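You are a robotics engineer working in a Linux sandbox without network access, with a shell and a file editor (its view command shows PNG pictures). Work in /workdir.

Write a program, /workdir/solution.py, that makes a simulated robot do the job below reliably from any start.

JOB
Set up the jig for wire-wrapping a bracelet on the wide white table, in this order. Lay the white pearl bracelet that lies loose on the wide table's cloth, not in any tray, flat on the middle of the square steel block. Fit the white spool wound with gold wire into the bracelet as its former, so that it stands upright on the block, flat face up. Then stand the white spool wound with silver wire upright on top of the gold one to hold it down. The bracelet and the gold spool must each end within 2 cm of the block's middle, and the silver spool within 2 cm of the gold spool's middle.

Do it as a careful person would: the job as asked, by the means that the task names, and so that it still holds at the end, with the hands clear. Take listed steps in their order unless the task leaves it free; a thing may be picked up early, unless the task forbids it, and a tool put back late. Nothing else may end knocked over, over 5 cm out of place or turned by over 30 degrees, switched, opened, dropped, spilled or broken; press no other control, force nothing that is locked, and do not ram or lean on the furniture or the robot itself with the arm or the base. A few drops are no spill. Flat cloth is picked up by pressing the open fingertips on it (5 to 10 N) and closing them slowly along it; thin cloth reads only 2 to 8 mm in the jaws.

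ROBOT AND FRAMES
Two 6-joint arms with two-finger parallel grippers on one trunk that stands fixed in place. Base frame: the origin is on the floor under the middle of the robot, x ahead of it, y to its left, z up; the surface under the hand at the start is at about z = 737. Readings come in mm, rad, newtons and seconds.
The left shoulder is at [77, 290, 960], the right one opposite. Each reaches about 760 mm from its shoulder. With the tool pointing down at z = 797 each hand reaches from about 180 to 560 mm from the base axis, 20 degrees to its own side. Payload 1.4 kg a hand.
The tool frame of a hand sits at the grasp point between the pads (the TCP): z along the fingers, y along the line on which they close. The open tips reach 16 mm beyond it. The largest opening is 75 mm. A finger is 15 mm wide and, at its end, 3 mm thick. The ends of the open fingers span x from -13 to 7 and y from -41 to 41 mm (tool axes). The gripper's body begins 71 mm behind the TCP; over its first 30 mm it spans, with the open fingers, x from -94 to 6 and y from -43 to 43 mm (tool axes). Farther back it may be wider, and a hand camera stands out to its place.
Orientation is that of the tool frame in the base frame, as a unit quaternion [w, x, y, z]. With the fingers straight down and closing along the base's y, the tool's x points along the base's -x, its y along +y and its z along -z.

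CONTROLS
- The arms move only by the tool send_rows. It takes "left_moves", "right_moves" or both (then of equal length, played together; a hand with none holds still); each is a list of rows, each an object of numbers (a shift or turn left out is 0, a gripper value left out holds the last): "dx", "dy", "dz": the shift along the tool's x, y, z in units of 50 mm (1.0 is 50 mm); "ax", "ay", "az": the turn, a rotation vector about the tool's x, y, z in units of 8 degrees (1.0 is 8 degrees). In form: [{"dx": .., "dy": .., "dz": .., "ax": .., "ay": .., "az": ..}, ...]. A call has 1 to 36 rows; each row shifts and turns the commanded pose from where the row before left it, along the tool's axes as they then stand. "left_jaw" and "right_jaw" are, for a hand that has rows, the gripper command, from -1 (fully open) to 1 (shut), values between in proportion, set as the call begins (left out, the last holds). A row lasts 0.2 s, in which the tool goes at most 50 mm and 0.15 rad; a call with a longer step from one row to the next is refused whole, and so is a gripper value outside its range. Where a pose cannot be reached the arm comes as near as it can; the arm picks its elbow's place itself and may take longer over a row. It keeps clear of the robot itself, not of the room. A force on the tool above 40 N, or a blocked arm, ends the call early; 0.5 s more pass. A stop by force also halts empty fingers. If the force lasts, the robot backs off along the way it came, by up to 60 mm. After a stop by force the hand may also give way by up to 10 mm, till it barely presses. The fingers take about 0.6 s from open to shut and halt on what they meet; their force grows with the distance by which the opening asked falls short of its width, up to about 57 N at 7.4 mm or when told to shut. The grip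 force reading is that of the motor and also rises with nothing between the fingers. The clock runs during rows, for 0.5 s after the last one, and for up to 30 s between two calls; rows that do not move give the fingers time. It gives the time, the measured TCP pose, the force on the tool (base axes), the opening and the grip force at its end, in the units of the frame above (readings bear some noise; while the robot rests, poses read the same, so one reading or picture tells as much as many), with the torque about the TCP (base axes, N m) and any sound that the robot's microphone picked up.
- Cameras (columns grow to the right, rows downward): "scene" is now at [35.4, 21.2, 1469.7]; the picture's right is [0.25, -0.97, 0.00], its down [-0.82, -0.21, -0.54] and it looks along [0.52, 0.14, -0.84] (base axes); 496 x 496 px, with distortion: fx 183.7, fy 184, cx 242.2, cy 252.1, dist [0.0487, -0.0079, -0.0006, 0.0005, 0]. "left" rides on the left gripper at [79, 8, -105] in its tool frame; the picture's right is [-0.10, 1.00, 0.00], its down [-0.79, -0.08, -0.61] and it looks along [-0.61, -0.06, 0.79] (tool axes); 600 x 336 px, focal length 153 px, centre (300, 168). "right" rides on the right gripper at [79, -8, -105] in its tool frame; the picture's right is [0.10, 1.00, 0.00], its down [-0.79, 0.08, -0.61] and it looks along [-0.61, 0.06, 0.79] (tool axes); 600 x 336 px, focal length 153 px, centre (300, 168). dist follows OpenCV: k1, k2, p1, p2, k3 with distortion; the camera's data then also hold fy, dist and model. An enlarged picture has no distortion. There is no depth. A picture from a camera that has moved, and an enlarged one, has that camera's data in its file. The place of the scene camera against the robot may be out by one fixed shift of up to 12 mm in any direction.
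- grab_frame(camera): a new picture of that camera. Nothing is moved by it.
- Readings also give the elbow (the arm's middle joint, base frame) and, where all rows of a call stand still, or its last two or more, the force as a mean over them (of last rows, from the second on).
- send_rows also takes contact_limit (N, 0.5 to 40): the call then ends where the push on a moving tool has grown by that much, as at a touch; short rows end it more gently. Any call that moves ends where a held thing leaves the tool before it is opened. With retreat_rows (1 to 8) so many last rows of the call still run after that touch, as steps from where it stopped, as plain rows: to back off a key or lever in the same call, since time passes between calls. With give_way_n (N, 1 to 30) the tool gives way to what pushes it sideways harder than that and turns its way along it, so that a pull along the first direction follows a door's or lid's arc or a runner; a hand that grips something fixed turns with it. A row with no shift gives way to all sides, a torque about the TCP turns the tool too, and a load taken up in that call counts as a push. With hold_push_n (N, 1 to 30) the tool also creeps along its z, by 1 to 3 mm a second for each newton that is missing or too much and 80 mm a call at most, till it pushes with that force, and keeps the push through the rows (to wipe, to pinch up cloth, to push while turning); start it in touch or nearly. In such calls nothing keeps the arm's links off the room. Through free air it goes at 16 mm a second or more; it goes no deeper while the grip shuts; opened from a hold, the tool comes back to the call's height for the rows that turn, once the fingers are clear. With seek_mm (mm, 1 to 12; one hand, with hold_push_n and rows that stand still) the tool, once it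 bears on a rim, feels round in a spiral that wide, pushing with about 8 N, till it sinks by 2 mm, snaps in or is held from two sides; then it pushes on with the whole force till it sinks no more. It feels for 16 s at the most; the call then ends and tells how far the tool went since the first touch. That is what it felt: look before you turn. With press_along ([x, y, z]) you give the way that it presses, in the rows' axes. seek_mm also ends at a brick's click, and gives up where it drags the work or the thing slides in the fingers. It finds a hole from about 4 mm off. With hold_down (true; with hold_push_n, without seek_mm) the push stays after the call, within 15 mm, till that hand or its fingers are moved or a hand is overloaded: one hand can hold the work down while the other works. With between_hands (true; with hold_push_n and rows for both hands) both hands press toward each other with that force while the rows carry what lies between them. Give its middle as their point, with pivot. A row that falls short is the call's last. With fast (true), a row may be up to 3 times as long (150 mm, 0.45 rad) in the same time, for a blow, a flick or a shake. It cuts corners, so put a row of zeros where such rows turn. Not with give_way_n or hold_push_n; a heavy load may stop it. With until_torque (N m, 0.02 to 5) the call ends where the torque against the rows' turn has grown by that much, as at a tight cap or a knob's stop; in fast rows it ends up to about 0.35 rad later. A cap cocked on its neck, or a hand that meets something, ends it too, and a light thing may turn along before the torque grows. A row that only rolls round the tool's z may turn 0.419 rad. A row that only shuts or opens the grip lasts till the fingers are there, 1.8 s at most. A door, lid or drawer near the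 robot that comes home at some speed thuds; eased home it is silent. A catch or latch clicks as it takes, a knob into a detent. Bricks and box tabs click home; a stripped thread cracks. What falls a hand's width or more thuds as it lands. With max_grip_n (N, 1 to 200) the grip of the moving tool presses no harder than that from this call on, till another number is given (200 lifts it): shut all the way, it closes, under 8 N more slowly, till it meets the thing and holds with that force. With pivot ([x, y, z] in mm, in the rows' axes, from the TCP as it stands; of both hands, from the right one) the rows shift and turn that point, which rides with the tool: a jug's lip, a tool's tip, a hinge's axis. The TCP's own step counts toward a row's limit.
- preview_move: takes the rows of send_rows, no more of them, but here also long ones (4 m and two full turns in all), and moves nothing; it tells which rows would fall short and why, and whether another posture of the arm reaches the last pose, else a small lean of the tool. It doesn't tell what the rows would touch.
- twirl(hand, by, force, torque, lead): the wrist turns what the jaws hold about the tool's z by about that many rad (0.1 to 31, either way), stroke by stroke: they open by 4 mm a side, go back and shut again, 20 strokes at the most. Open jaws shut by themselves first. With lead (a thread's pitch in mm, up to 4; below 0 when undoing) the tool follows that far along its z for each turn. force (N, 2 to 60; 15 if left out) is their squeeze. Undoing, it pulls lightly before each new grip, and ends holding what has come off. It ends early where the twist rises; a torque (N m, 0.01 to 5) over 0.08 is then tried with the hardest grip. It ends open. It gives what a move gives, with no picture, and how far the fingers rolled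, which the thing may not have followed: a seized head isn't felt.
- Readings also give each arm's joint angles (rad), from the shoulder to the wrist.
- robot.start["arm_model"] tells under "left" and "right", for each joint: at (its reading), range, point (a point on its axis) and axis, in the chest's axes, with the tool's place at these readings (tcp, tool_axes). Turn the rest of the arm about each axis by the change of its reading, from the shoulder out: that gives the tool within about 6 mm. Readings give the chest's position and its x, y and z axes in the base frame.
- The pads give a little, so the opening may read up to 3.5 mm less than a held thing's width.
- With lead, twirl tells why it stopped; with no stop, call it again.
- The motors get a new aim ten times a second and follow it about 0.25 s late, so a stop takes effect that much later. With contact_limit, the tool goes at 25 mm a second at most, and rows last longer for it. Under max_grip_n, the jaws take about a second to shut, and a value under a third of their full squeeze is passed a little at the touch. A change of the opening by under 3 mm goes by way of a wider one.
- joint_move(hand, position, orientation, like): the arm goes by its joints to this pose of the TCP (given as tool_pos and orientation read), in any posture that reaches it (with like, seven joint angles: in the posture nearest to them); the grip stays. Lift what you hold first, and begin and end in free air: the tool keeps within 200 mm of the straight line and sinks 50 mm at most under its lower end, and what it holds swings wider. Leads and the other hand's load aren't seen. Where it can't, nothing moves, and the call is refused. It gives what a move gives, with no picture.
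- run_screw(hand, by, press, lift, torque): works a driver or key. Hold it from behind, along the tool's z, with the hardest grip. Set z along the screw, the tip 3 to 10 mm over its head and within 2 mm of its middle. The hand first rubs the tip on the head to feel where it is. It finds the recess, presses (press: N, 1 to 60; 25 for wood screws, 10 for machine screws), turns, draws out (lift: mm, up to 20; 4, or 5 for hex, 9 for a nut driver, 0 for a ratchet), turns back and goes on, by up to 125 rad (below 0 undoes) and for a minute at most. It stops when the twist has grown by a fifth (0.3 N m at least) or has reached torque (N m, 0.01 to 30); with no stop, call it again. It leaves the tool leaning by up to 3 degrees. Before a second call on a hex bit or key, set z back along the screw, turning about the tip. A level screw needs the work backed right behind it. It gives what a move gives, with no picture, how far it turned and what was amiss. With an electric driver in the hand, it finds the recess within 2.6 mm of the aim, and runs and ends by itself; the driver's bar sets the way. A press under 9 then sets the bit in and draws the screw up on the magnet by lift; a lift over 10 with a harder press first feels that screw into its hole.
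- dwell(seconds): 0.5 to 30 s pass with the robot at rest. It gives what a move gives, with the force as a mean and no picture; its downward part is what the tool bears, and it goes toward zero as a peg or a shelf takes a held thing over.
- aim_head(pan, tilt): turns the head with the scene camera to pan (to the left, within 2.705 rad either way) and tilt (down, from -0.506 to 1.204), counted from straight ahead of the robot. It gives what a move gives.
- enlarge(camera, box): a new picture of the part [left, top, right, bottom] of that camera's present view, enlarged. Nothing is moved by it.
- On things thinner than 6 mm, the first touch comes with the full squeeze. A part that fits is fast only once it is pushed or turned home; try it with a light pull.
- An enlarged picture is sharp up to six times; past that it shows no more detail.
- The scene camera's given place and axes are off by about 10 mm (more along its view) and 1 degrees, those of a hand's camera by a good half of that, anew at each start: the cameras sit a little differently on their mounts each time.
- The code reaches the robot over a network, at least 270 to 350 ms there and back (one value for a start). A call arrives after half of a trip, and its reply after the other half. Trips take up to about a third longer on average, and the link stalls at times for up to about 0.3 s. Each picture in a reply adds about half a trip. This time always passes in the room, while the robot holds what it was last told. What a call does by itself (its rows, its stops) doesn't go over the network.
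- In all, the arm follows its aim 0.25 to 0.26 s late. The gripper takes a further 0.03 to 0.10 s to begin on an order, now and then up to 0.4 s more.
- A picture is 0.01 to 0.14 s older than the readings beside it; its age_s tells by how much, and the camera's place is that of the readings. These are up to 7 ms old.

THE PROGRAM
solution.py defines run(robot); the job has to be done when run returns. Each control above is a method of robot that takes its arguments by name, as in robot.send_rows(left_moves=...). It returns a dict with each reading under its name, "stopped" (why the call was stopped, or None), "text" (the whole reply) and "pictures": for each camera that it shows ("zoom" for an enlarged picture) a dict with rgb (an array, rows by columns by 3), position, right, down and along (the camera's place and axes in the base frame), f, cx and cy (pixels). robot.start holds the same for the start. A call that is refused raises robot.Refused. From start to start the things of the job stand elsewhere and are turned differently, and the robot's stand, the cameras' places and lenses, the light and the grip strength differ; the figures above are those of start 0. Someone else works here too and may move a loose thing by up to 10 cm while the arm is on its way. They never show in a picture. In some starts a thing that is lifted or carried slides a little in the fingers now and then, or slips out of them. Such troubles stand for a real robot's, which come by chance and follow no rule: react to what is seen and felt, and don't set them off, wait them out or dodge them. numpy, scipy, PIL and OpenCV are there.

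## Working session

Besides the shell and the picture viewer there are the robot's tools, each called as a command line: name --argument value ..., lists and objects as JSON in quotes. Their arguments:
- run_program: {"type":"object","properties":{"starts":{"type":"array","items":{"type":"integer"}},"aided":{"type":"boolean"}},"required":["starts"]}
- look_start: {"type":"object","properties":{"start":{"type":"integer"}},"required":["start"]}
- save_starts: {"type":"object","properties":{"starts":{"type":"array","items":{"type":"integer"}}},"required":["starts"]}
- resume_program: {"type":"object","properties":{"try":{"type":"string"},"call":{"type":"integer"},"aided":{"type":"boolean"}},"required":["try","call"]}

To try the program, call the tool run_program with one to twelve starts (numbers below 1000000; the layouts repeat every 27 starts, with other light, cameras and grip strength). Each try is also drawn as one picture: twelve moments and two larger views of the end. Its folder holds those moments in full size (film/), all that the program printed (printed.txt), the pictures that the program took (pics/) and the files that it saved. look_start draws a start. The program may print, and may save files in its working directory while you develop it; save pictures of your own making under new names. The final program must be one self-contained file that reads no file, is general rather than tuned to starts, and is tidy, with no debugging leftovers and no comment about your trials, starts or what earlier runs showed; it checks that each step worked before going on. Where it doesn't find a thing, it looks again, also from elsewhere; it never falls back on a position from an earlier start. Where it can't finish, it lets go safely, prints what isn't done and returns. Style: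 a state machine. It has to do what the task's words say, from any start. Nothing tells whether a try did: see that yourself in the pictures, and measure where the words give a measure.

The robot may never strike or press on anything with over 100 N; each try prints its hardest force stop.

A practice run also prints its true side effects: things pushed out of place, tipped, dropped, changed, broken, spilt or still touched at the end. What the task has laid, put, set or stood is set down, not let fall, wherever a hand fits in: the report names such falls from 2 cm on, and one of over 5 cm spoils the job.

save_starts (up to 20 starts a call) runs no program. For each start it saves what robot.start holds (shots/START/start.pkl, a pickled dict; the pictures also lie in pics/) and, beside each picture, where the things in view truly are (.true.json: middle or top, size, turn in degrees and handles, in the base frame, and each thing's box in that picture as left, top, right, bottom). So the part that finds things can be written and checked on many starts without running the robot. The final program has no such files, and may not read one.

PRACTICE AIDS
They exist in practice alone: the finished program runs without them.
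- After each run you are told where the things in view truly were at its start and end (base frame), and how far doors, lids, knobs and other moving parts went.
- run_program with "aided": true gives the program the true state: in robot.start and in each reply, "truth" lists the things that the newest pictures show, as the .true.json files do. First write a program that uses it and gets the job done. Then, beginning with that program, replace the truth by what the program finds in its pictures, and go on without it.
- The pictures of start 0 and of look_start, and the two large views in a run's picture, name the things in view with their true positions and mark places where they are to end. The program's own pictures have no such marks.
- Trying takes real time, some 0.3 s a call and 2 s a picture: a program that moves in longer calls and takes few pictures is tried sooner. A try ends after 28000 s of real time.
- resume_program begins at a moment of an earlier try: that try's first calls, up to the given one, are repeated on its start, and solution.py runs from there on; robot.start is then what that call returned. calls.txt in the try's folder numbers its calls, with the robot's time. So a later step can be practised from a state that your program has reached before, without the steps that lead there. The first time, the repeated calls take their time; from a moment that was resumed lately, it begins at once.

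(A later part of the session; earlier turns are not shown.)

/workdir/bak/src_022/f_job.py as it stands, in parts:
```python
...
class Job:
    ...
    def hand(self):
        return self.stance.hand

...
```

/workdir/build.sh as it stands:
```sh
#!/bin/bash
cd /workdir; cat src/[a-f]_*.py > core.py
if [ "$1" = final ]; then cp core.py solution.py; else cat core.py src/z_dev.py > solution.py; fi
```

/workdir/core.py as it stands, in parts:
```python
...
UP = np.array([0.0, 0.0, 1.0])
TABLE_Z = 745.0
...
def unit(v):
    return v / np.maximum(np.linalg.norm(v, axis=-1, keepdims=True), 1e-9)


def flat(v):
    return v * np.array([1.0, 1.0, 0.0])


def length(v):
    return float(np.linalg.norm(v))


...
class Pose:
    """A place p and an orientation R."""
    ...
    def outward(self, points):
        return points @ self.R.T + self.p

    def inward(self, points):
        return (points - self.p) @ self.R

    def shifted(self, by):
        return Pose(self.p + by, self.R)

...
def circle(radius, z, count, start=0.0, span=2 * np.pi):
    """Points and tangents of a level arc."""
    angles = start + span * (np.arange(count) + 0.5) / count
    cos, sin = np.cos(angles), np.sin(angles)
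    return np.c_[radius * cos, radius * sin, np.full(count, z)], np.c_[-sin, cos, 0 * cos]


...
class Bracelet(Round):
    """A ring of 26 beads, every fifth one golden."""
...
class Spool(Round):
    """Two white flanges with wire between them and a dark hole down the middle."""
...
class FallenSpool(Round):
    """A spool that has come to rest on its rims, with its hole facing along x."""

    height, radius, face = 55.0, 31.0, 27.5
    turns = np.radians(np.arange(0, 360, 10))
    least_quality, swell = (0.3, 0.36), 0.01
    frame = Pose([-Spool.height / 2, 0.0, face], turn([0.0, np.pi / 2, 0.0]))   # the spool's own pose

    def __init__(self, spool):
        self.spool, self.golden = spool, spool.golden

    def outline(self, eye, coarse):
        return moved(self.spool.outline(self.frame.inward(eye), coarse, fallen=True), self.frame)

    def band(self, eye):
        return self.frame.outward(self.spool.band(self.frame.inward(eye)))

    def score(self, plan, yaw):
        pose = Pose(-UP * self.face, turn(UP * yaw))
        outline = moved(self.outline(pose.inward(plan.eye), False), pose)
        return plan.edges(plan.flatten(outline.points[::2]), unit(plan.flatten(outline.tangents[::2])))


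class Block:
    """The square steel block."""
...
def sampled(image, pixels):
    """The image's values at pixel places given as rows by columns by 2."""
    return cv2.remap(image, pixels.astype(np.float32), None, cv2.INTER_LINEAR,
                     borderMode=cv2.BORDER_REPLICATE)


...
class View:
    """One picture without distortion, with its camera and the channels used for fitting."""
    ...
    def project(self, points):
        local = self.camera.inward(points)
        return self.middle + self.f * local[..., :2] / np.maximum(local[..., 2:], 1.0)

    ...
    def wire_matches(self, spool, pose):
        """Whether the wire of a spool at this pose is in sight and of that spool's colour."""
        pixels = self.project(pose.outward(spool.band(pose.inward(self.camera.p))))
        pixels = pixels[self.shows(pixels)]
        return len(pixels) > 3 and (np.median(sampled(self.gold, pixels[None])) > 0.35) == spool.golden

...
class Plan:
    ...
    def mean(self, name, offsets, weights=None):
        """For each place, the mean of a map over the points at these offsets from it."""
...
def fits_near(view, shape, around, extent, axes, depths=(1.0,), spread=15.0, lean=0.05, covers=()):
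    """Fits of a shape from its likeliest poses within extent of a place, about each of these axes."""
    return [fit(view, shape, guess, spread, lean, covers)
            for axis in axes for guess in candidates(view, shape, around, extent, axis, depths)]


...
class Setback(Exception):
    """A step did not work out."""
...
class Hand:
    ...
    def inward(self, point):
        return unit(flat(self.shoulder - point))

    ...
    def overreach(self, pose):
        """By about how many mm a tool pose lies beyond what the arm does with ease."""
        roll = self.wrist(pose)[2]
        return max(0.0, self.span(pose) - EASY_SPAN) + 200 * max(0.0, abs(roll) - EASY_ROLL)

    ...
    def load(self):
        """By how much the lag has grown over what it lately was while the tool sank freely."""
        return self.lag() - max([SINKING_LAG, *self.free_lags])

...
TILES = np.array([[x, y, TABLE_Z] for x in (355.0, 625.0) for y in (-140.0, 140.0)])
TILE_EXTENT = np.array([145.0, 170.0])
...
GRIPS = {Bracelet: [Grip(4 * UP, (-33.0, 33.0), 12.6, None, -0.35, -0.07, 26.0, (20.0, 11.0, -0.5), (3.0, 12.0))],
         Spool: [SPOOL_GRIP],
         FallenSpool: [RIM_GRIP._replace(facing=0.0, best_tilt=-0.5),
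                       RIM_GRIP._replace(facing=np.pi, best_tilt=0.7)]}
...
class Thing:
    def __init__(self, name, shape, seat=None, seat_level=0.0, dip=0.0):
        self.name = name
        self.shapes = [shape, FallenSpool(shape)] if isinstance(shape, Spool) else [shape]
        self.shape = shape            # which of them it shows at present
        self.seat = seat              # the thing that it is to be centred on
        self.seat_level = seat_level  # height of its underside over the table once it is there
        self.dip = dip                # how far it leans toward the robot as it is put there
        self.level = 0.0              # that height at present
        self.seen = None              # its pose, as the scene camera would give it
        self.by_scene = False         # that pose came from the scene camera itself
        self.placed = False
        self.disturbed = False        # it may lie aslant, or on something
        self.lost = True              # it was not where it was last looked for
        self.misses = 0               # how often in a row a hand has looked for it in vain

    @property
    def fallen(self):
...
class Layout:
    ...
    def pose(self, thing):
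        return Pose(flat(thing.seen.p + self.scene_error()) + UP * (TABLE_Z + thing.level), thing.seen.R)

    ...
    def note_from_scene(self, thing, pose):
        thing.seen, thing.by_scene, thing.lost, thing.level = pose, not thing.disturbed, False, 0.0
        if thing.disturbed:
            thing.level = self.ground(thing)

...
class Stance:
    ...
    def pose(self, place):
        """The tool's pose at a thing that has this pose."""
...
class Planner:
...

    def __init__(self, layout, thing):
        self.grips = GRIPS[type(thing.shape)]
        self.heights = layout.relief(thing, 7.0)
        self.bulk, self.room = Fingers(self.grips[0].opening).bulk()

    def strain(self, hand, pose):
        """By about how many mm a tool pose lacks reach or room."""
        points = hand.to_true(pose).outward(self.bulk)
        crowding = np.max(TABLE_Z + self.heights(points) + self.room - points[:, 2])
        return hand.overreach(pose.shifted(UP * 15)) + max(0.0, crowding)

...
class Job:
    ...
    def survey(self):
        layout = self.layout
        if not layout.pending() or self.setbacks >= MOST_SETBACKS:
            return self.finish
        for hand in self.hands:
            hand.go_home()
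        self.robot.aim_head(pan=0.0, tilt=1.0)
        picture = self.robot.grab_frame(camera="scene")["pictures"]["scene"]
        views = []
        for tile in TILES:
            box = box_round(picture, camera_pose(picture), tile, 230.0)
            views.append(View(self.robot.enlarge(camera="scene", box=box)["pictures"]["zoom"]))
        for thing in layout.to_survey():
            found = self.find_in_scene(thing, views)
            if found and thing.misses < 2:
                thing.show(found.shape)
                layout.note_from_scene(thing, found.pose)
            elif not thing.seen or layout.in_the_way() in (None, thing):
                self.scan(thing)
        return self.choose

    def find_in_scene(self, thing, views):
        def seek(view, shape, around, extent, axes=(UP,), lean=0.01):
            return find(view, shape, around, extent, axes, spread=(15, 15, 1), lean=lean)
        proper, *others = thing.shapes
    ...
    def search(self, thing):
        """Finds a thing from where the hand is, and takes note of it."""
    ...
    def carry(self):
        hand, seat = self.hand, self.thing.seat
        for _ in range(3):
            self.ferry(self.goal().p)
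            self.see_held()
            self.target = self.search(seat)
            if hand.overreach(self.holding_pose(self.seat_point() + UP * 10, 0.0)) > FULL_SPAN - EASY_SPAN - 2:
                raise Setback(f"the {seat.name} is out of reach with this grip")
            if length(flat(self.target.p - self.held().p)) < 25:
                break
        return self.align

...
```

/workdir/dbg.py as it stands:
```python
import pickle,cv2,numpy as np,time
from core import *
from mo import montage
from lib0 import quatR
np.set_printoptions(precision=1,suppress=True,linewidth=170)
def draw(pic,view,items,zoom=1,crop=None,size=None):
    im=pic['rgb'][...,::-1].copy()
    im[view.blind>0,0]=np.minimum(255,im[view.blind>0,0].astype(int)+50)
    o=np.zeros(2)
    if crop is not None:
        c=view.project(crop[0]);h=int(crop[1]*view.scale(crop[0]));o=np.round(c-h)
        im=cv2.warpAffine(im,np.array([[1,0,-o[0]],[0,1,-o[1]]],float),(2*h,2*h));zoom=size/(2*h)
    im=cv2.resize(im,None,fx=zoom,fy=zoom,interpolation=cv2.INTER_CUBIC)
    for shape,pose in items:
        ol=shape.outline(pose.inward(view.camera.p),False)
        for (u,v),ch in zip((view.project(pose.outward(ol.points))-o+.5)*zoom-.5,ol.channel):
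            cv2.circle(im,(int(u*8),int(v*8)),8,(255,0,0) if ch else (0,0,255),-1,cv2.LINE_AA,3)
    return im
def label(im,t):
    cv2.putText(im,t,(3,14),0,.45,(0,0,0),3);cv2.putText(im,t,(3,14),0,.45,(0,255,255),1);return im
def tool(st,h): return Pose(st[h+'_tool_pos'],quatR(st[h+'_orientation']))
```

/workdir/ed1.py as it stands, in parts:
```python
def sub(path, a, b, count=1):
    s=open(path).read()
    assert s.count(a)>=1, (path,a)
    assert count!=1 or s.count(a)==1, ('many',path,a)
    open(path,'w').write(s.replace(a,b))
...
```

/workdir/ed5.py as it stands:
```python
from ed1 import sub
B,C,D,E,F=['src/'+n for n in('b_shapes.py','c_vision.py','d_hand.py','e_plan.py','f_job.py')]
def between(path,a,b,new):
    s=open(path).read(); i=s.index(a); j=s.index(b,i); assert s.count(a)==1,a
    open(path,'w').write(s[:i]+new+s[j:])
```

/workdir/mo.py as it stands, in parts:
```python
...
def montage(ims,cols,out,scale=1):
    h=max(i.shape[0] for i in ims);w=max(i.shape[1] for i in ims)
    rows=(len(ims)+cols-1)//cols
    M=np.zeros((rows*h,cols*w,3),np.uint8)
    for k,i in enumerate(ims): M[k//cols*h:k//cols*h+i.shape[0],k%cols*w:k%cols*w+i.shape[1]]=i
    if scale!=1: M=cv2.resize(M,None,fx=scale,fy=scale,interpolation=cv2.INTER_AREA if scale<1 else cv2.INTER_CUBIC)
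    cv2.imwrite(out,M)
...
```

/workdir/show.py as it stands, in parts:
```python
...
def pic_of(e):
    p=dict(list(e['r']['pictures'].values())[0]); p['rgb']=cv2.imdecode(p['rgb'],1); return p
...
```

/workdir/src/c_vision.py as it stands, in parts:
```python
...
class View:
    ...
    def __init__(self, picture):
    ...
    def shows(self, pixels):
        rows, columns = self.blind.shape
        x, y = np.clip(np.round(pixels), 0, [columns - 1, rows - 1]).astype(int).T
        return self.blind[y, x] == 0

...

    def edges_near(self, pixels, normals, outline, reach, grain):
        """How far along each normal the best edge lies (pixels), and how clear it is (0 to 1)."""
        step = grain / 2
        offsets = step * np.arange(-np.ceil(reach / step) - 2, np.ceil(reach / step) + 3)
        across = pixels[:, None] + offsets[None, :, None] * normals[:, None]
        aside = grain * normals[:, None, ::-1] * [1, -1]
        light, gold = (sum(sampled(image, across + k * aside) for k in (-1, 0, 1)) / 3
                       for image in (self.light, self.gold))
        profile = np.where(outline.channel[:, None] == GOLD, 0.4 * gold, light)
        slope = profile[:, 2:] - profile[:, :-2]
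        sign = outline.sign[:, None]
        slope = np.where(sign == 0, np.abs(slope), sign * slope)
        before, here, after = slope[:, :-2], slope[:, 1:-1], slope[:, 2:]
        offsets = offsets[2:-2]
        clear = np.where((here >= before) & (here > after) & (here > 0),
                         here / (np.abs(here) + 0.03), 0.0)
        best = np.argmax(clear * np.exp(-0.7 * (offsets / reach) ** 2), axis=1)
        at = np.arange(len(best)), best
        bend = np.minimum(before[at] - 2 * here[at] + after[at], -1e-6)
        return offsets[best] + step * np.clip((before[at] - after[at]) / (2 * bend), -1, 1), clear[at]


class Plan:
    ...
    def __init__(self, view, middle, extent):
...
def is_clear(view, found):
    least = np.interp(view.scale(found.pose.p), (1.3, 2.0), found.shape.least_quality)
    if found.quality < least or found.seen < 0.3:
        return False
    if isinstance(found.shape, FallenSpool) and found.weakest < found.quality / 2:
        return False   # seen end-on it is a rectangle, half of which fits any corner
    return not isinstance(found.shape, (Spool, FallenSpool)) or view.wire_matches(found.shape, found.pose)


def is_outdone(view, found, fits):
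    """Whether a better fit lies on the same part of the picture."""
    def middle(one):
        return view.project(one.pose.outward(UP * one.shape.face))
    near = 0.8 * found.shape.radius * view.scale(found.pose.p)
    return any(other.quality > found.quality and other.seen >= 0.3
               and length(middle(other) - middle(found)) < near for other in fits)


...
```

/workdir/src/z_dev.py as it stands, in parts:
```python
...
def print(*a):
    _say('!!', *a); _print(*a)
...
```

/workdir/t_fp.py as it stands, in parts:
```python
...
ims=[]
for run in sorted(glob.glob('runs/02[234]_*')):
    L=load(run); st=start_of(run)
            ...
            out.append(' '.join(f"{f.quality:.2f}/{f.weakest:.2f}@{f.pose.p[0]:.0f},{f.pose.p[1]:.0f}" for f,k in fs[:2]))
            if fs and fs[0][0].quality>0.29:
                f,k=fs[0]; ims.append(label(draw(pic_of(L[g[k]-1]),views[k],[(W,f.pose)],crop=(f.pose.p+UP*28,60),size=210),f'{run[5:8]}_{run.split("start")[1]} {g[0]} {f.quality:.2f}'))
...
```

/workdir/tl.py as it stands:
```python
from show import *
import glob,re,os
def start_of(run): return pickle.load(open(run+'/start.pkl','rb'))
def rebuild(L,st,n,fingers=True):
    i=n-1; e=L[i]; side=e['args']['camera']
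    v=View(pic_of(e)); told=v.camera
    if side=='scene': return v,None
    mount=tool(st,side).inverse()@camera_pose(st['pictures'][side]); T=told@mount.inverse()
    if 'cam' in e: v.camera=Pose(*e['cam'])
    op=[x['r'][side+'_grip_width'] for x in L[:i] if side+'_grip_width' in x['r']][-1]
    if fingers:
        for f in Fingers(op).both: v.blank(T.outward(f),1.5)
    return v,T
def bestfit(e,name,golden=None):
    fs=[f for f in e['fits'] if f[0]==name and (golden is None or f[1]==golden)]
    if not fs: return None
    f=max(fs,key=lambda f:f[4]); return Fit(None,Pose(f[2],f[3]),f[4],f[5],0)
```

```bash
cd /workdir && cat > t_s22.py <<'EOF'
from tl import *
import sys
run='runs/025_start22'; L=load(run); st=start_of(run)
ns=[e['n'] for e in L if e['call']=='enlarge' and e['args']['camera']=='scene'][:4]
ims=[]
for k,n in enumerate(ns):
    v=rebuild(L,st,n)[0]
    fs=fits_near(v,Spool(True),TILES[k],TILE_EXTENT,[UP],spread=(15,15,1),lean=0.01)
    print(n,[(round(f.quality,2),round(f.weakest,2),f.pose.p[:2].round().tolist(),v.wire_matches(f.shape,f.pose)) for f in fs])
    for f in fs:
        if v.wire_matches(f.shape,f.pose) and f.quality>0.12: ims.append(label(draw(pic_of(L[n-1]),v,[(f.shape,f.pose)],crop=(f.pose.p+UP*13,70),size=300),f'{n} {f.quality:.2f}'))
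ims.append(label(cv2.resize(draw(pic_of(L[ns[3]-1]),rebuild(L,st,ns[3])[0],[]),(600,600)),'tile'))
montage(ims,4,'v/m.png',1.0)
EOF
python t_s22.py; sed -n 1,200p runs/025_start26/trace.txt | grep -n -B22 "out of reach with" | cut -c1-220
```

```text
7 [(np.float64(0.13), np.float64(0.05), [441.0, -116.0], np.False_), (np.float64(0.1), np.float64(0.01), [436.0, -88.0], np.False_), (np.float64(0.04), np.float64(0.02), [391.0, -18.0], np.False_), (np.float64(0.06), np.float64(0.02), [396.0, 23.0], np.False_)]
8 [(np.float64(0.15), np.float64(0.05), [352.0, 120.0], np.False_), (np.float64(0.08), np.float64(0.01), [419.0, 208.0], np.False_), (np.float64(0.06), np.float64(0.01), [400.0, 243.0], np.False_), (np.float64(0.09), np.float64(0.01), [363.0, 207.0], np.False_)]
9 [(np.float64(0.23), np.float64(0.2), [771.0, 11.0], np.True_), (np.float64(0.04), np.float64(0.0), [704.0, -300.0], np.False_), (np.float64(0.08), np.float64(0.0), [717.0, -249.0], np.False_), (np.float64(0.05), np.float64(0.01), [777.0, -233.0], np.False_)]
10 [(np.float64(0.16), np.float64(0.15), [546.0, 30.0], np.True_), (np.float64(0.08), np.float64(0.03), [754.0, 71.0], np.False_), (np.float64(0.21), np.float64(0.11), [767.0, 10.0], np.True_), (np.float64(0.07), np.float64(0.01), [534.0, 222.0], np.False_)]
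31-  track bracelet [418.6 -69.4 737.9] lean [-2.6  4.1] 28 Br0.48/0.8
32-   29 mv r t35.7 p [391.2 -77.8 761.5] d [ 1.9  1.1 -4.5] lag [3.5 1.3 5.4] F [-0.7, 0.3, 1.5] w 25.5 0.1 span 381  
33-   30 mv r t37.1 p [389.1 -79.4 758.1] d [-2.1 -1.6 -3.4] lag [4.6 1.5 5.2] F [0.3, 0.1, 3.0] w 25.5 0.0 span 381  
34-   31 mv r t38.4 p [388.9 -79.7 758.1] d [-0.2 -0.3  0. ] lag [5.4 1.6 6.3] F [-4.2, -1.0, 3.1] w 25.5 0.1 span 381  
35-   32 mv r t39.6 p [388.9 -79.5 758.1] d [0.  0.2 0. ] lag [6.2 1.9 7.5] F [-3.0, -0.3, 2.7] w 25.5 0.0 span 381  
36-   33 mv r t40.9 p [389.1 -79.8 758. ] d [ 0.2 -0.3 -0.1] lag [7.2 1.9 8.5] F [-1.8, -0.6, 4.8] w 25.5 0.0 span 381  
37-   34 mv r t42.1 p [388.6 -78.9 758. ] d [-0.5  0.9  0. ] lag [7.8 2.8 9.6] F [-0.9, -1.6, 5.1] w 25.5 0.0 span 381  
38-   35 mv r t43.3 p [388.9 -79.6 758.1] d [ 0.3 -0.7  0.1] lag [ 8.5  2.9 10.9] F [-2.3, -1.0, 4.1] w 25.5 0.1 span 381  
39-   36 mv r t44.5 p [388.7 -79.4 758.1] d [-0.2  0.2  0. ] lag [ 9.1  3.3 12. ] F [-2.1, -0.6, 5.8] w 25.5 0.0 span 381  
40-   37 mv r t45.7 p [388.7 -79.3 758.1] d [0.  0.1 0. ] lag [ 9.6  3.8 13.1] F [-4.0, -2.3, 5.8] w 25.5 0.1 span 381  
41-  track bracelet [418.1 -68.7 737.9] lean [-3.1  4.3] 38 Br0.51/0.8
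42-== grasp bracelet
43-   39 mv r t48.9 p [391.8 -77.2 757.7] d [ 2.8  1.2 -0.4] lag [12.7  5.9 12.7] F [0.2, -1.3, 5.7] w 9.2 23.5 span 381  
44-  held [-4.4 31.7 17.6] lean [0.  0.1] 40 Br0.50/0.7 Br0.50/0.7 Br0.50/0.7 Br0.49/0.7
45-== lift bracelet
46-   41 mv r t51.5 p [375.6 -84.6 777.8] d [-16.4  -8.   19.8] lag [-3.5 -1.5 -7.4] F [0.0, -0.6, -2.1] w 9.3 22.8 span 384  
47-   42 mv r t53.1 p [376.  -84.7 802.7] d [ 0.4 -0.1 24.9] lag [-3.1 -1.6 -7.5] F [0.3, -0.1, -2.9] w 9.2 23.3 span 389  
48-  held [-4.6 32.1 18.3] lean [-1.1  2.2] 43 Br0.52/0.7 Br0.52/0.7 Br0.51/0.7 Br0.52/0.7
49-== carry bracelet
50-   44 mv r t56.0 p [502.1 -36.4 809.7] d [125.7  47.5   6.7] lag [0.8 4.5 6. ] F [5.9, 3.1, 0.2] w 9.2 23.2 span 504  
51-  held [-4.4 32.1 18.4] lean [0.  0.5] 45 Br0.49/0.7 Br0.48/0.7 Br0.46/0.7 Br0.49/0.7
52-  search steel block [544.5 -33.  739. ] lean [-3.  4.] 46 Bl0.57/0.7 Bl0.67/0.7 Bl0.40/0.7 Bl0.30/0.5 mount [ 1.7 -1.   5. ]
53:!! carry: the steel block is out of reach with this grip
```

View /workdir/v/m.png

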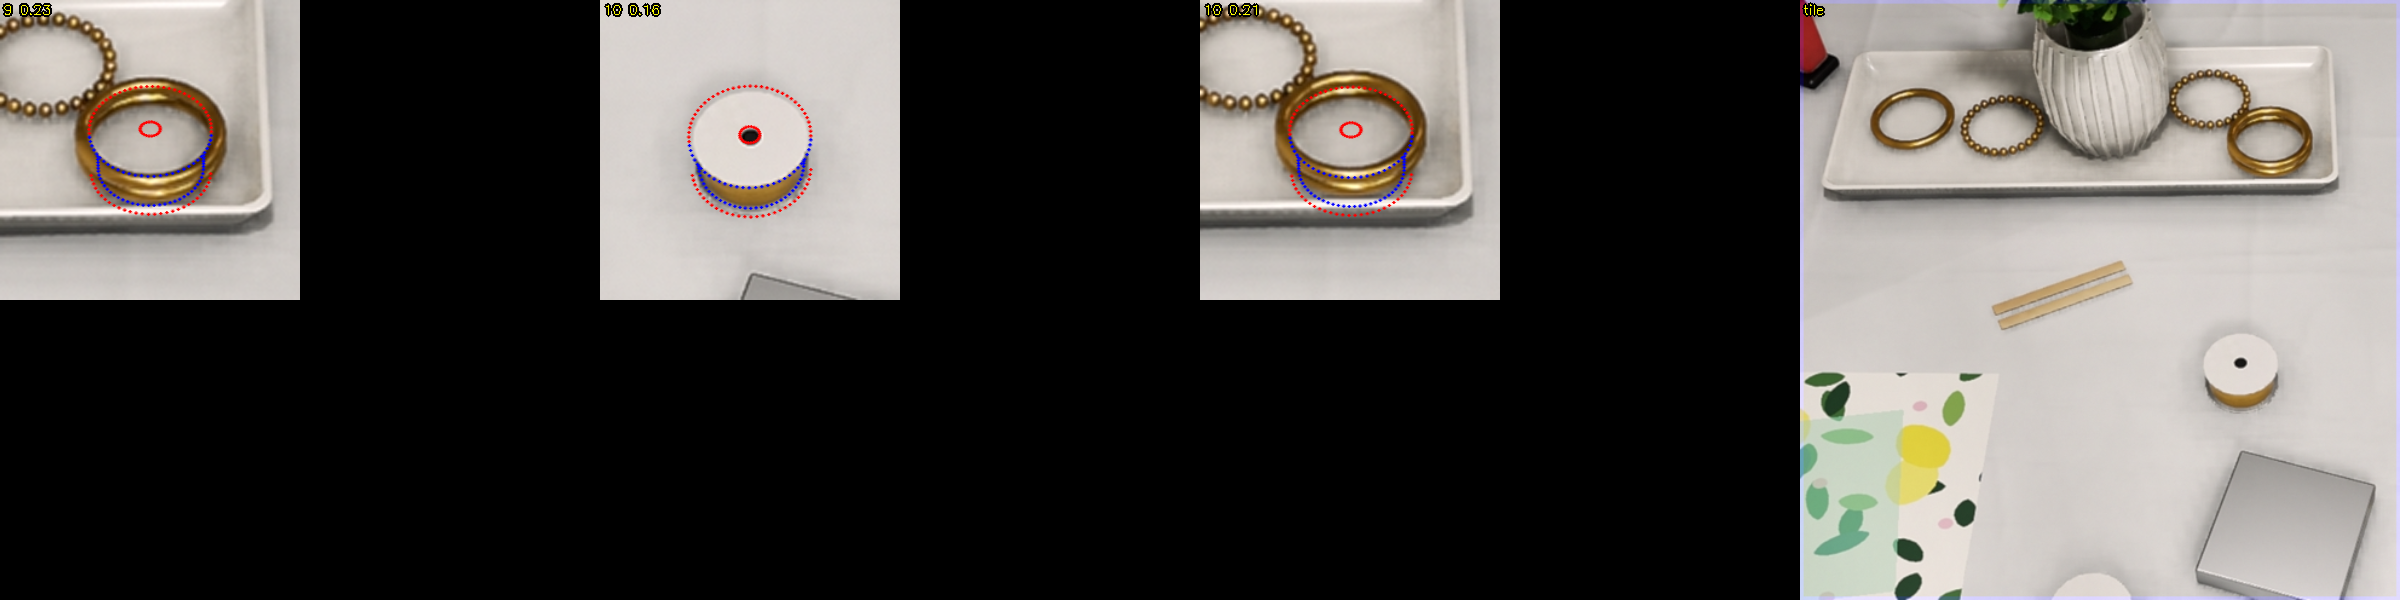

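```bash
cd /workdir && cp -r src bak/src_025 2>/dev/null; cat t_scene.py | head -30; ls shots/22/pics; python -c "
import json;d=json.load(open([f for f in __import__('glob').glob('shots/22/pics/*scene*.true.json')][0]));print(type(d), d.keys() if isinstance(d,dict) else '', str(d)[:900])"; nproc
```

```text
from dbg import *
ims=[]
for s in (0,4,8,17,33,40):
    L=pickle.load(open(f'runs/006_start{s}/log.pkl','rb'))
    pic=[e for e in L if e['tag']=='survey'][0]['r']['pictures']['zoom'];v=View(pic)
    T=[e['thing'] for e in L if e['tag']=='close'];items=[]
    for n,sh in (('ring',Bracelet()),('block',Block()),('spool',Spool(True)),('spool',Spool(False))):
        t0=time.time();out=[]
        for c in candidates(v,sh,np.array([490,0,745.]),(260,300)):
            f=fit(v,sh,c,(20,20,.5),.005)
            d=min((f.pose.p-t[1] for t in T if t[0]==n),key=length)[:2]
            g=v.goldness(f.pose.outward(sh.band(f.pose.inward(v.camera.p)))) if n=='spool' else None
            out.append(f"{d if length(d)<40 else 'X'} q{f.quality:.2f}"+(f" g{g:.1f}" if g is not None else ''))
            if f.quality>.35: items.append((sh,f.pose))
        print(s,n,out,round(time.time()-t0,1))
    ims.append(draw(pic,v,items))
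montage(ims,3,'v/m.png')
000_left.json
000_left.png
000_left.true.json
000_right.json
000_right.png
000_right.true.json
000_scene.json
000_scene.png
000_scene.true.json
<class 'dict'> dict_keys(['time_s', 'things']) {'time_s': 0.0, 'things': [{'name': 'pearl bracelet', 'centre': [469.0, -133.0, 749.0], 'size': [74.0, 74.0, 8.0], 'yaw': 112.0, 'tilt': 0, 'foot_top_z': [745.0, 753.0], 'box': [276, 244, 295, 261]}, {'name': 'steel bench block', 'centre': [433.0, -10.0, 755.0], 'size': [100.0, 100.0, 20.0], 'yaw': 72.0, 'tilt': 0, 'foot_top_z': [745.0, 765.0], 'box': [235, 243, 270, 276]}, {'name': 'wire spool', 'centre': [567.0, 23.0, 758.0], 'size': [56.0, 56.0, 26.0], 'yaw': 81.0, 'tilt': 0, 'foot_top_z': [745.0, 771.0], 'box': [238, 221, 252, 236]}, {'name': 'wire spool', 'centre': [369.0, 119.0, 758.0], 'size': [56.0, 56.0, 26.0], 'yaw': 55.0, 'tilt': 0, 'foot_top_z': [745.0, 771.0], 'box': [208, 264, 223, 281]}, {'name': 'silicone mat', 'centre': [460.0, 361.0, 746.0], 'size': [150.0, 190.0, 2.0], 'yaw': 7.0, 'tilt': 0, 'foot_top_z': [745.0, 747.0], 'box': [128, 233, 182, 267]}, {'name': 'lemon na
2
```

```bash
cd /workdir && cat > mk_surv.py <<'EOF'
from tl import *
import json
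out=[]
for run in sorted(glob.glob('runs/02[125]_*'))+sorted(glob.glob('runs/01[45]_*')):
    try: L=load(run)
    except Exception as e: print(run,e); continue
    s=int(run.split('start')[1])
    ns=[e['n'] for e in L if e['call']=='enlarge' and e['args']['camera']=='scene'][:4]
    if len(ns)<4 or ns[3]-ns[0]!=3: print('skip',run); continue
    T=json.load(open(f'shots/{s%27}/pics/000_scene.true.json'))['things']
    out.append((run,[pic_of(L[n-1]) for n in ns],T))
pickle.dump(out,open('surveys.pkl','wb')); print(len(out))
EOF
python mk_surv.py; cat > t_sv.py <<'EOF'
from tl import *
import sys
S=pickle.load(open('surveys.pkl','rb'))
def hole(v,pose):
    pts=pose.outward(np.vstack([circle(1.5,26.,4)[0],circle(11,26.,8)[0]]))
    l=sampled(v.light,v.project(pts)[None])[0]; return np.median(l[4:])-l[:4].mean()
for run,pics,T in S:
    vs=[View(p) for p in pics]; row=run[5:].ljust(12)
    sp=[np.array(t['centre']) for t in T if t['name']=='wire spool']
    for z in (1,15):
      for sh,tr in ((Spool(True),sp),(Spool(False),sp),(Block(),[np.array(t['centre']) for t in T if t['name']=='steel bench block']),(Bracelet(),[np.array(t['centre']) for t in T if t['name']=='pearl bracelet'])):
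        if len(sys.argv)<2 and not isinstance(sh,Spool): continue
        if len(sys.argv)>1 and isinstance(sh,Spool): continue
        fs=[(f,v) for v,tile in zip(vs,TILES) for f in fits_near(v,sh,tile,TILE_EXTENT,[UP],spread=(15,15,z),lean=0.01) if f.seen>.3 and (not isinstance(sh,Spool) or v.wire_matches(sh,f.pose))]
        ist=lambda f:min(length(flat(f.pose.p-t)) for t in tr)<50
        a=max([x for x in fs if ist(x[0])],key=lambda x:x[0].quality,default=None); b=max([x for x in fs if not ist(x[0])],key=lambda x:x[0].quality,default=None)
        h=lambda x:f'h{hole(x[1],x[0].pose):.1f}' if isinstance(sh,Spool) else ''
        row+=(f' {a[0].quality:.2f}{h(a)}z{a[0].pose.p[2]-745:+3.0f}' if a else ' none')+(f'/{b[0].quality:.2f}{h(b)}' if b else '/-       ')
      row+=' |'
    print(row,flush=True)
EOF
python t_sv.py > v/a.txt & python t_sv.py x > v/b.txt; wait; cat v/a.txt v/b.txt
```

```text
skip runs/014_start0
skip runs/014_start3
skip runs/014_start5
23
021_start3   0.29h1.6z -0/0.05h0.0 0.30h1.4z -0/0.21h0.0 | 0.36h1.6z-14/0.04h0.0 0.51h1.4z-17/0.26h0.0 |
021_start5   0.26h1.8z -0/-        0.33h1.5z -0/0.18h-0.0 | 0.44h1.9z-27/-        0.53h1.5z-21/0.17h0.0 |
022_start10  0.45h1.7z +0/-        0.56h1.5z +0/0.22h-0.0 | 0.45h1.7z +1/-        0.56h1.5z +0/0.22h-0.0 |
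022_start11  0.27h1.9z -0/0.06h0.0 0.38h1.4z -0/0.16h-0.0 | 0.45h1.9z-20/0.06h0.0 0.56h1.4z-15/0.18h-0.0 |
022_start12  0.44h1.8z -0/-        0.52h1.7z -0/0.18h-0.0 | 0.47h1.8z -5/-        0.55h1.7z -5/0.18h-0.0 |
022_start13  0.46h1.7z -0/0.05h0.0 0.55h1.1z +0/0.24h-0.0 | 0.46h1.7z -1/0.05h0.0 0.55h1.1z +0/0.24h-0.0 |
022_start14  0.30h1.8z -0/-        0.39h1.2z -0/0.16h-0.0 | 0.50h1.8z-24/-        0.57h1.2z-17/0.17h-0.0 |
022_start15  0.33h1.8z -0/-        0.41h1.0z -0/0.22h-0.0 | 0.48h1.8z-14/-        0.54h1.0z-11/0.24h-0.0 |
022_start16  0.25h1.6z -0/-        0.31h1.8z -0/0.16h-0.0 | 0.44h1.6z-23/-        0.43h1.8z-21/0.17h-0.0 |
022_start9   0.24h1.8z -0/-        0.25h1.3z +0/0.24h-0.0 | 0.35h1.8z-24/-        0.47h1.5z-26/0.24h-0.0 |
025_start18  0.30h1.9z -0/-        0.35h1.9z -0/0.15h-0.0 | 0.37h1.9z-13/-        0.44h1.9z -9/0.16h-0.0 |
025_start19  0.21h1.9z -0/-        0.31h1.8z -0/0.14h-0.0 | 0.35h1.9z-24/-        0.43h1.9z-19/0.16h-0.0 |
025_start20  0.36h1.9z -0/-        0.43h1.6z -0/0.20h-0.0 | 0.51h1.9z-12/-        0.51h1.6z -9/0.21h-0.0 |
025_start21  0.26h1.8z -0/0.22h-0.1 0.26h1.6z +0/0.17h-0.0 | 0.46h1.9z-33/0.23h-0.1 0.27h1.6z +5/0.19h0.0 |
025_start22  0.16h1.7z -0/0.23h-0.0 0.24h1.4z -0/0.15h-0.0 | 0.31h1.8z-37/0.25h-0.0 0.25h1.4z -9/0.19h-0.0 |
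025_start23  0.34h2.0z -0/-        0.38h1.9z -0/0.20h-0.0 | 0.47h2.0z-14/-        0.48h1.9z-11/0.20h-0.0 |
025_start24  0.30h1.8z -0/-        0.33h1.8z -0/0.21h-0.0 | 0.42h1.8z-14/-        0.45h1.8z-12/0.23h-0.0 |
025_start25  0.29h1.8z -0/-        0.33h1.9z -0/0.16h-0.0 | 0.50h1.8z-26/-        0.53h1.9z-24/0.21h-0.0 |
025_start26  0.20h1.9z -0/-        0.26h1.4z +0/0.19h-0.0 | 0.38h2.0z-31/-        0.50h1.5z-34/0.20h-0.0 |
015_start0   0.45h1.9z -0/-        0.49h1.2z +0/0.23h-0.0 | 0.45h1.9z -2/-        0.50h1.2z +2/0.23h-0.0 |
015_start3   0.28h1.6z -0/-        0.31h1.4z -0/0.21h0.0 | 0.37h1.6z-14/-        0.51h1.4z-16/0.21h0.0 |
015_start5   0.26h1.8z -0/-        0.33h1.5z -0/0.18h-0.0 | 0.44h1.9z-27/-        0.53h1.5z-21/0.17h0.0 |
015_start6   0.34h1.8z -0/-        0.39h1.7z -0/0.22h-0.0 | 0.40h1.8z-10/-        0.46h1.7z -9/0.22h-0.0 |
021_start3   0.77z -0/0.26 0.44z -0/0.06 | 0.77z -1/0.27 0.46z -5/0.06 |
021_start5   0.58z -1/0.27 0.36z +0/0.07 | 0.64z -9/0.26 0.48z-15/0.07 |
022_start10  0.61z +0/0.24 0.49z +0/0.06 | 0.72z +9/0.24 0.53z +4/0.06 |
022_start11  0.60z -1/0.23 0.46z -0/0.06 | 0.74z -7/0.23 0.59z-12/0.06 |
022_start12  0.78z +0/0.23 0.49z +0/0.07 | 0.78z +0/0.23 0.50z +1/0.08 |
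022_start13  0.61z +0/0.25 0.46z +0/0.08 | 0.71z+14/0.26 0.55z +8/0.07 |
022_start14  0.56z -1/0.25 0.39z -0/0.11 | 0.73z-12/0.26 0.51z-14/0.10 |
022_start15  0.73z -1/0.26 0.50z -0/0.07 | 0.73z -2/0.26 0.55z -8/0.06 |
022_start16  0.57z -0/0.22 0.34z -0/0.07 | 0.58z -2/0.24 0.48z-14/0.07 |
022_start9   0.34z -0/0.23 0.36z -0/0.06 | 0.65z-18/0.23 0.47z-13/0.07 |
025_start18  0.81z +0/0.22 0.46z -0/0.06 | 0.81z +1/0.22 0.47z -3/0.06 |
025_start19  0.64z -0/0.27 0.33z +0/0.09 | 0.69z-17/0.27 0.45z-15/0.09 |
025_start20  0.74z +1/0.28 0.58z -0/0.07 | 0.79z +2/0.28 0.62z -6/0.07 |
025_start21  0.51z -1/0.34 0.35z +0/0.12 | 0.75z-15/0.37 0.53z-18/0.12 |
025_start22  0.38z +0/0.24 0.27z +0/0.12 | 0.60z-27/0.25 0.29z -5/0.12 |
025_start23  0.78z -1/0.22 0.58z -0/0.07 | 0.78z -2/0.22 0.58z -4/0.07 |
025_start24  0.69z +1/0.25 0.44z -0/0.09 | 0.72z +3/0.25 0.48z -8/0.09 |
025_start25  0.56z -1/0.25 0.36z -0/0.06 | 0.76z-17/0.26 0.53z-17/0.06 |
025_start26  0.51z -0/0.25 0.29z +0/0.08 | 0.72z-21/0.31 0.52z-26/0.08 |
015_start0   0.64z -0/0.24 0.50z +0/0.08 | 0.72z -6/0.23 0.52z +4/0.08 |
015_start3   0.78z -0/0.25 0.43z -0/0.06 | 0.77z -1/0.25 0.46z -5/0.06 |
015_start5   0.58z -1/0.26 0.36z +0/0.07 | 0.64z -9/0.26 0.48z-15/0.07 |
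015_start6   0.64z -1/0.24 0.50z -0/0.06 | 0.75z +8/0.24 0.50z -3/0.07 |
```

```bash
cd /workdir && cat > t_sv2.py <<'EOF'
from tl import *
S=pickle.load(open('surveys.pkl','rb'))
A=[];B=[]
for run,pics,T in S[:19]:
    vs=[View(p) for p in pics]; a=[];b=[]
    sp=[np.array(t['centre']) for t in T if t['name']=='wire spool']
    for sh,tr in ((Spool(True),sp),(Spool(False),sp),(Block(),[np.array(t['centre']) for t in T if t['name']=='steel bench block']),(Bracelet(),[np.array(t['centre']) for t in T if t['name']=='pearl bracelet'])):
        fs=[f for v,tile in zip(vs,TILES) for f in fits_near(v,sh,tile,TILE_EXTENT,[UP],spread=(20,20,25),lean=0.01) if f.seen>.3 and (not isinstance(sh,Spool) or v.wire_matches(sh,f.pose))]
        f=max([f for f in fs if min(length(flat(f.pose.p-t)) for t in tr)<70],key=lambda f:f.quality)
        t=min(tr,key=lambda t:length(flat(f.pose.p-t))); eye=vs[0].camera.p
        q=eye+(f.pose.p-eye)*(745-eye[2])/(f.pose.p[2]-eye[2])
        a.append((f.pose.p-t)[:2]); b.append((q-t)[:2])
    A.append(a);B.append(b)
for X in (np.array(A),np.array(B)):
    d=np.linalg.norm(X,axis=2); r=np.linalg.norm(X-X[:,3:4],axis=2)[:,:3]
    print('abs mean %.1f max %.1f; rel to ring mean %.1f max %.1f'%(d.mean(),d.max(),r.mean(),r.max()))
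EOF
python t_sv2.py
```

```text
abs mean 15.5 max 40.6; rel to ring mean 5.9 max 17.1
abs mean 13.8 max 29.7; rel to ring mean 3.8 max 10.2
```

```bash
cd /workdir && python - <<'EOF'
import glob,re
for f in sorted(glob.glob('runs/02[25]*/trace.txt')):
    st='';out=[];cur=None
    for l in open(f):
        if l.startswith('=='): st=l.split()[1]
        if l.startswith('choose'):
            g=re.match(r'choose (\w+).* (left|right) tilt (-?\d+) swing (-?\d+)',l); cur=[g[1][:2]+g[2][0]+f'{g[3]}/{g[4]}',0,0]; out.append(cur)
        g=re.search(r'span (\d+)',l)
        if g and cur:
            if st in('align','hook','ease_in','centre','lower'): cur[2]=max(cur[2],int(g[1]))
            if st in('descend','grasp'): cur[1]=max(cur[1],int(g[1]))
    print(f[5:-10],' | '.join(f'{a} {b} {c}' for a,b,c in out if b))
EOF
```

```text
022_start10 brl-12/114 455 509 | gol18/0 370 512 | brl-14/114 467 510 | gol16/0 369 505 | gol24/0 502 0 | gol26/0 503 0 | brr-16/-114 495 511 | gor18/0 379 0 | gor18/0 372 512 | brl-16/-114 503 507 | gor16/0 377 511 | gor18/0 361 510 | brr-4/-106 499 511 | gor18/0 348 512 | gor16/0 511 0 | brr-14/-114 510 494 | gor18/0 409 0 | gor18/0 400 0 | brr26/25 510 496 | gor20/0 390 511 | sir24/0 442 0
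022_start11 brl-4/-98 457 511 | gol14/0 495 0 | gol30/0 499 432 | sil22/0 285 499
022_start12 brr-4/-106 502 508 | gol38/0 503 0 | gol34/0 504 362 | sil12/0 411 480
022_start13 brl-18/-114 492 509 | gol16/0 354 512 | sil24/0 288 505
022_start14 brr-4/-75 502 470 | gol16/0 499 0 | gol14/0 453 509 | sir12/0 446 501
022_start15 brl30/-25 466 510 | gol26/0 400 512 | gol32/0 505 481 | sil34/0 256 0 | sil34/0 256 506
022_start16 brr-4/-90 495 387 | gol18/0 500 408 | sil12/0 449 0 | sil12/0 503 477 | sil12/0 497 468 | sil12/0 470 469 | sil12/0 440 0 | brr-4/-25 482 491 | gol12/0 374 459
022_start9 brr32/-25 280 496 | gol38/0 357 0 | brr34/-25 501 497 | gol12/0 472 0 | gor24/0 383 510 | sir30/0 425 501
025_start18 brr-20/-114 490 422 | gol40/0 489 0 | gol24/0 491 444 | sil20/0 424 485
025_start19 brr-4/-75 482 364 | gol26/0 492 325 | sil12/0 381 0 | sil12/0 468 417
025_start20 brl32/-25 328 506 | gol38/0 326 452 | sil36/0 227 492
025_start21 brr-4/-90 339 501 | gor26/0 491 437 | sir22/0 404 493
025_start22 brr-4/-50 450 485 | gol24/0 492 0 | gol26/0 491 389 | sil12/0 339 464
025_start23 brr-12/-114 339 0 | brr-20/114 329 501 | gol38/0 467 0 | gol34/0 456 488 | sir32/0 491 467
025_start24 brr-4/-106 364 487 | gor40/0 488 360 | sir34/0 492 425
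025_start25 brr-6/-106 486 409 | gol32/0 488 380 | sil18/0 448 489
025_start26 brr-14/-114 381 0 | brr-14/-114 366 496 | gol32/0 465 475 | sir30/0 409 484
```

```bash
cd /workdir && cat > e1.py <<'EOF'
from ed5 import *
sub(C,'''    def edges_near(self,''','''    def hole_matches(self, pose):
        """Whether a standing spool at this pose shows a dark hole, unless that is out of sight."""
        points = pose.outward(np.vstack([circle(radius, Spool.height, 6)[0] for radius in (1.5, 11.0)]))
        pixels = self.project(points)
        if unit(self.camera.p - points[0]) @ pose.axis < 0.4 or not self.shows(pixels).all():
            return True
        hole, face = np.median(sampled(self.light, pixels.reshape(2, 6, 2)), axis=1)
        return hole < face - 0.2

    def on_table(self, pose):
        """The pose, slid along the line of sight to the table's height."""
        ray = pose.p - self.camera.p
        return pose.shifted(ray * (TABLE_Z - pose.p[2]) / ray[2])

    def edges_near(self,''')
between(C,'''    if isinstance(found.shape, FallenSpool) and found.weakest''','''def is_outdone''','''    if isinstance(found.shape, Spool):
        return view.wire_matches(found.shape, found.pose) and view.hole_matches(found.pose)
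    if isinstance(found.shape, FallenSpool):   # seen edge-on it is a rectangle, half of which fits any corner
        return view.wire_matches(found.shape, found.pose) and found.weakest > found.quality / 2
    return True


''')
sub(F,'''spread=(15, 15, 1), lean=lean)''','''spread=(20, 20, 25), lean=lean)''')
sub(F,'''layout.note_from_scene(thing, found.pose)''','''layout.note_from_scene(thing, views[0].on_table(found.pose))''')
sub(E,'''    def __init__(self, layout, thing):
        self.grips = GRIPS[type(thing.shape)]
''','''    def __init__(self, layout, thing):
        self.grips, self.spare = GRIPS[type(thing.shape)], thing.spare
''')
sub(E,'''        return hand.overreach(pose.shifted(UP * 15)) + max(0.0, crowding)''','''        return hand.overreach(pose.shifted(UP * 15 - self.spare * hand.inward(pose.p))) + max(0.0, crowding)''')
sub(E,'''        self.misses = 0               # how often in a row a hand has looked for it in vain
''','''        self.misses = 0               # how often in a row a hand has looked for it in vain
        self.spare = 0.0              # reach to keep in hand for it, after a grip has fallen short
''')
sub(F,'''                raise Setback(f"the {seat.name} is out of reach with this grip")''','''                self.thing.spare += 8.0
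                raise Setback(f"the {seat.name} is out of reach with this grip")''')
EOF
python e1.py; grep -n -A14 "^def is_clear" src/c_vision.py; ./build.sh; sed -i 's/spread=(15,15,1)/spread=(20,20,25)/; s/runs\/02\[234\]_\*/runs\/02[2345]_*/; s/fs\[0\]\[0\].quality>0.29/fs[0][0].quality>0.3 and fs[0][0].weakest>fs[0][0].quality\/2/' t_fp.py; python t_fp.py
```

```text
237:def is_clear(view, found):
238-    least = np.interp(view.scale(found.pose.p), (1.3, 2.0), found.shape.least_quality)
239-    if found.quality < least or found.seen < 0.3:
240-        return False
241-    if isinstance(found.shape, Spool):
242-        return view.wire_matches(found.shape, found.pose) and view.hole_matches(found.pose)
243-    if isinstance(found.shape, FallenSpool):   # seen edge-on it is a rectangle, half of which fits any corner
244-        return view.wire_matches(found.shape, found.pose) and found.weakest > found.quality / 2
245-    return True
246-
247-
248-def is_outdone(view, found, fits):
249-    """Whether a better fit lies on the same part of the picture."""
250-    def middle(one):
251-        return view.project(one.pose.outward(UP * one.shape.face))
022_start10 5 0.20/0.16@397,-82 0.19/0.14@438,199 | 0.14/0.09@523,-184 0.13/0.07@527,-223
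022_start10 199 0.25/0.22@498,40 0.22/0.14@525,66 | 0.14/0.09@523,-184 0.13/0.07@527,-223
022_start11 5 0.21/0.06@500,47 0.18/0.05@502,47 | 0.20/0.10@224,187 0.15/0.11@557,-238
022_start11 75 0.28/0.24@520,16 0.25/0.23@518,17 | 0.17/0.07@225,191 0.16/0.08@216,-182
022_start12 5 0.28/0.25@577,-138 0.22/0.15@636,13 | 0.17/0.03@246,16 0.16/0.12@280,-165
022_start12 101 0.23/0.20@477,32 0.23/0.13@518,12 | 0.16/0.04@248,17 0.15/0.06@237,69
022_start13 5 0.29/0.25@412,-112 0.19/0.11@209,-170 | 0.15/0.10@546,-248 0.14/0.09@549,-287
022_start13 173 0.28/0.20@552,-9 0.22/0.19@583,-18 | 0.15/0.10@546,-248 0.13/0.07@372,269
022_start14 5 0.30/0.26@560,-201 0.21/0.15@764,134 | 0.15/0.08@762,211 0.15/0.12@466,-282
022_start14 75 0.34/0.27@481,-69 0.22/0.17@461,47 | 0.15/0.11@436,-281 0.14/0.12@466,-282
022_start15 5 0.25/0.18@761,-274 0.19/0.08@389,-131 | 0.20/0.18@337,-292 0.13/0.10@343,-278
022_start15 147 0.27/0.21@590,11 0.26/0.16@600,10 | 0.20/0.18@337,-292 0.13/0.10@522,-227
022_start16 5 0.30/0.25@557,-118 0.19/0.10@526,17 | 0.18/0.12@215,23 0.17/0.13@232,-276
022_start16 131 0.22/0.16@364,-15 0.21/0.17@374,-73 | 0.18/0.12@214,23 0.18/0.15@210,19
022_start16 173 0.58/0.54@478,41 0.23/0.11@501,53 | 0.20/0.14@215,22 0.17/0.11@220,143
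022_start9 5 0.20/0.16@372,-106 0.17/0.05@519,157 | 0.20/0.12@212,9 0.18/0.14@207,9
022_start9 117 0.25/0.18@620,-67 0.19/0.09@576,-63 | 0.18/0.09@216,3 0.17/0.14@207,9
023_start3 7 0.43/0.07@567,-26 0.38/0.02@575,-26 | 0.17/0.15@346,-299 0.15/0.12@345,-262
023_start3 93 0.43/0.07@568,-26 0.38/0.03@575,-26 | 0.51/0.43@414,132 0.18/0.16@346,-299
023_start3 134 0.44/0.08@568,-26 0.38/0.03@576,-26 | 0.18/0.15@346,-299 0.15/0.12@345,-262
024_start3 7 0.43/0.07@565,-26 0.38/0.02@575,-26 | 0.17/0.13@347,-300 0.16/0.14@344,-261
024_start3 88 0.43/0.07@566,-26 0.38/0.02@576,-26 | 0.49/0.42@408,136 0.17/0.13@347,-300
025_start18 7 0.26/0.18@618,-160 0.19/0.16@506,93 | 0.17/0.12@218,14 0.16/0.09@223,12
025_start18 87 0.25/0.18@473,-56 0.24/0.18@492,-60 | 0.19/0.15@214,13 0.16/0.08@228,135
025_start19 7 0.45/0.40@759,-295 0.33/0.01@345,17 | 0.19/0.16@337,-309 0.13/0.10@504,-236
025_start19 135 0.45/0.39@759,-295 0.44/0.22@339,17 | 0.13/0.10@454,-229 0.13/0.10@486,-232
025_start20 7 0.39/0.02@565,47 0.33/0.04@574,72 | 0.13/0.09@533,-197 0.13/0.09@529,-181
025_start20 138 0.50/0.19@569,47 0.47/0.21@588,50 | 0.13/0.07@535,-217 0.13/0.09@533,-197
025_start21 7 0.22/0.20@394,-168 0.21/0.16@736,130 | 0.28/0.23@764,-58 0.14/0.11@490,-283
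025_start21 129 0.45/0.17@536,-159 0.27/0.20@544,-126 | 0.28/0.23@763,-58 0.15/0.10@490,-283
025_start22 7 0.40/0.33@769,-280 0.28/0.15@756,-27 | 0.25/0.21@776,6 0.22/0.18@775,6
025_start22 80 0.40/0.32@768,-280 0.27/0.13@757,-27 | 0.26/0.21@776,6 0.23/0.20@777,6
025_start23 7 0.22/0.16@610,157 0.21/0.10@644,165 | 0.19/0.09@224,220 0.17/0.10@568,-190
025_start23 132 0.27/0.23@567,-38 0.23/0.20@556,-39 | 0.19/0.08@225,221 0.17/0.11@569,-190
025_start24 7 0.37/0.10@538,-135 0.20/0.15@502,117 | 0.19/0.11@215,20 0.18/0.14@246,-201
025_start24 131 0.32/0.11@562,-141 0.26/0.12@600,-74 | 0.20/0.13@216,19 0.19/0.13@217,18
025_start25 7 0.25/0.22@586,-174 0.22/0.07@447,14 | 0.20/0.06@221,140 0.19/0.07@225,153
025_start25 140 0.27/0.24@444,16 0.26/0.22@456,-22 | 0.22/0.10@215,-149 0.21/0.09@225,151
025_start26 7 0.42/0.08@529,19 0.39/0.03@551,21 | 0.21/0.18@219,20 0.20/0.17@248,-192
025_start26 132 0.50/0.24@531,19 0.44/0.16@543,20 | 0.21/0.19@218,17 0.20/0.17@218,18
```

```bash
cd /workdir && cat > e1.py <<'EOF'
from ed5 import *
sub(C,'''found.weakest > found.quality / 2''','''found.weakest > 0.6 * found.quality''')
sub(B,'''least_quality, swell = (0.3, 0.36), 0.01''','''least_quality, swell = (0.35, 0.38), 0.01''')
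EOF
python e1.py; ./build.sh; cat > t_hole.py <<'EOF'
from tl import *
# does the hole check pass on all good close fits of standing spools?
bad=0;tot=0;skip=0;ims=[]
for run in sorted(glob.glob('runs/025_*'))+sorted(glob.glob('runs/022_start1[0356]')):
    L=load(run); st=start_of(run)
    for e in L:
        if e['call']!='enlarge' or e['args']['camera']=='scene': continue
        fs=[f for f in e['fits'] if f[0]=='Spool' and f[4]>0.33]
        if not fs: continue
        f=max(fs,key=lambda f:f[4]); v,T=rebuild(L,st,e['n']); p=Pose(f[2],f[3]); tot+=1
        skip+=unit(v.camera.p-p.outward(UP*26))@p.axis<0.4
        if not v.hole_matches(p):
            bad+=1; print(run,e['n'],round(f[4],2))
            if len(ims)<12: ims.append(label(draw(pic_of(e),v,[(Spool(f[1]),p)],crop=(p.p+UP*13,50),size=250),f"{run[-8:]} {e['n']}"))
print(bad,tot,skip)
if ims: montage(ims,6,'v/m.png',1.0)
EOF
python t_hole.py
```

```text
runs/025_start22 104 0.33
1 816 166
```

View /workdir/v/m.png

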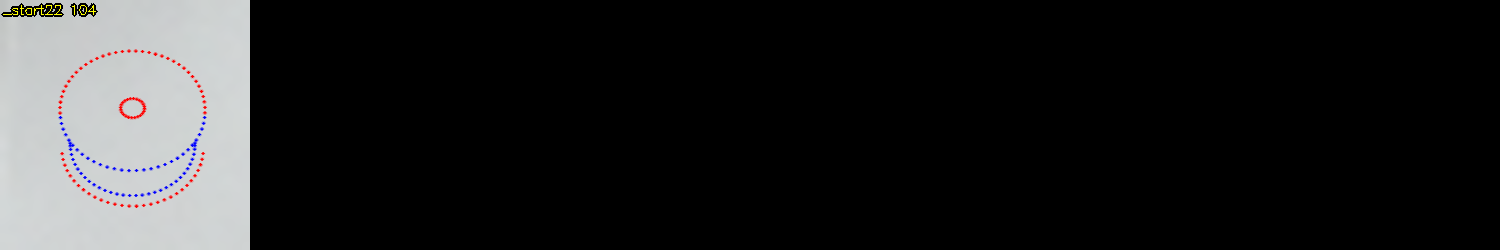

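```bash
cd /workdir && rm -rf bak/src_026 && cp -r src bak/src_026
```

```text
(no output)
```

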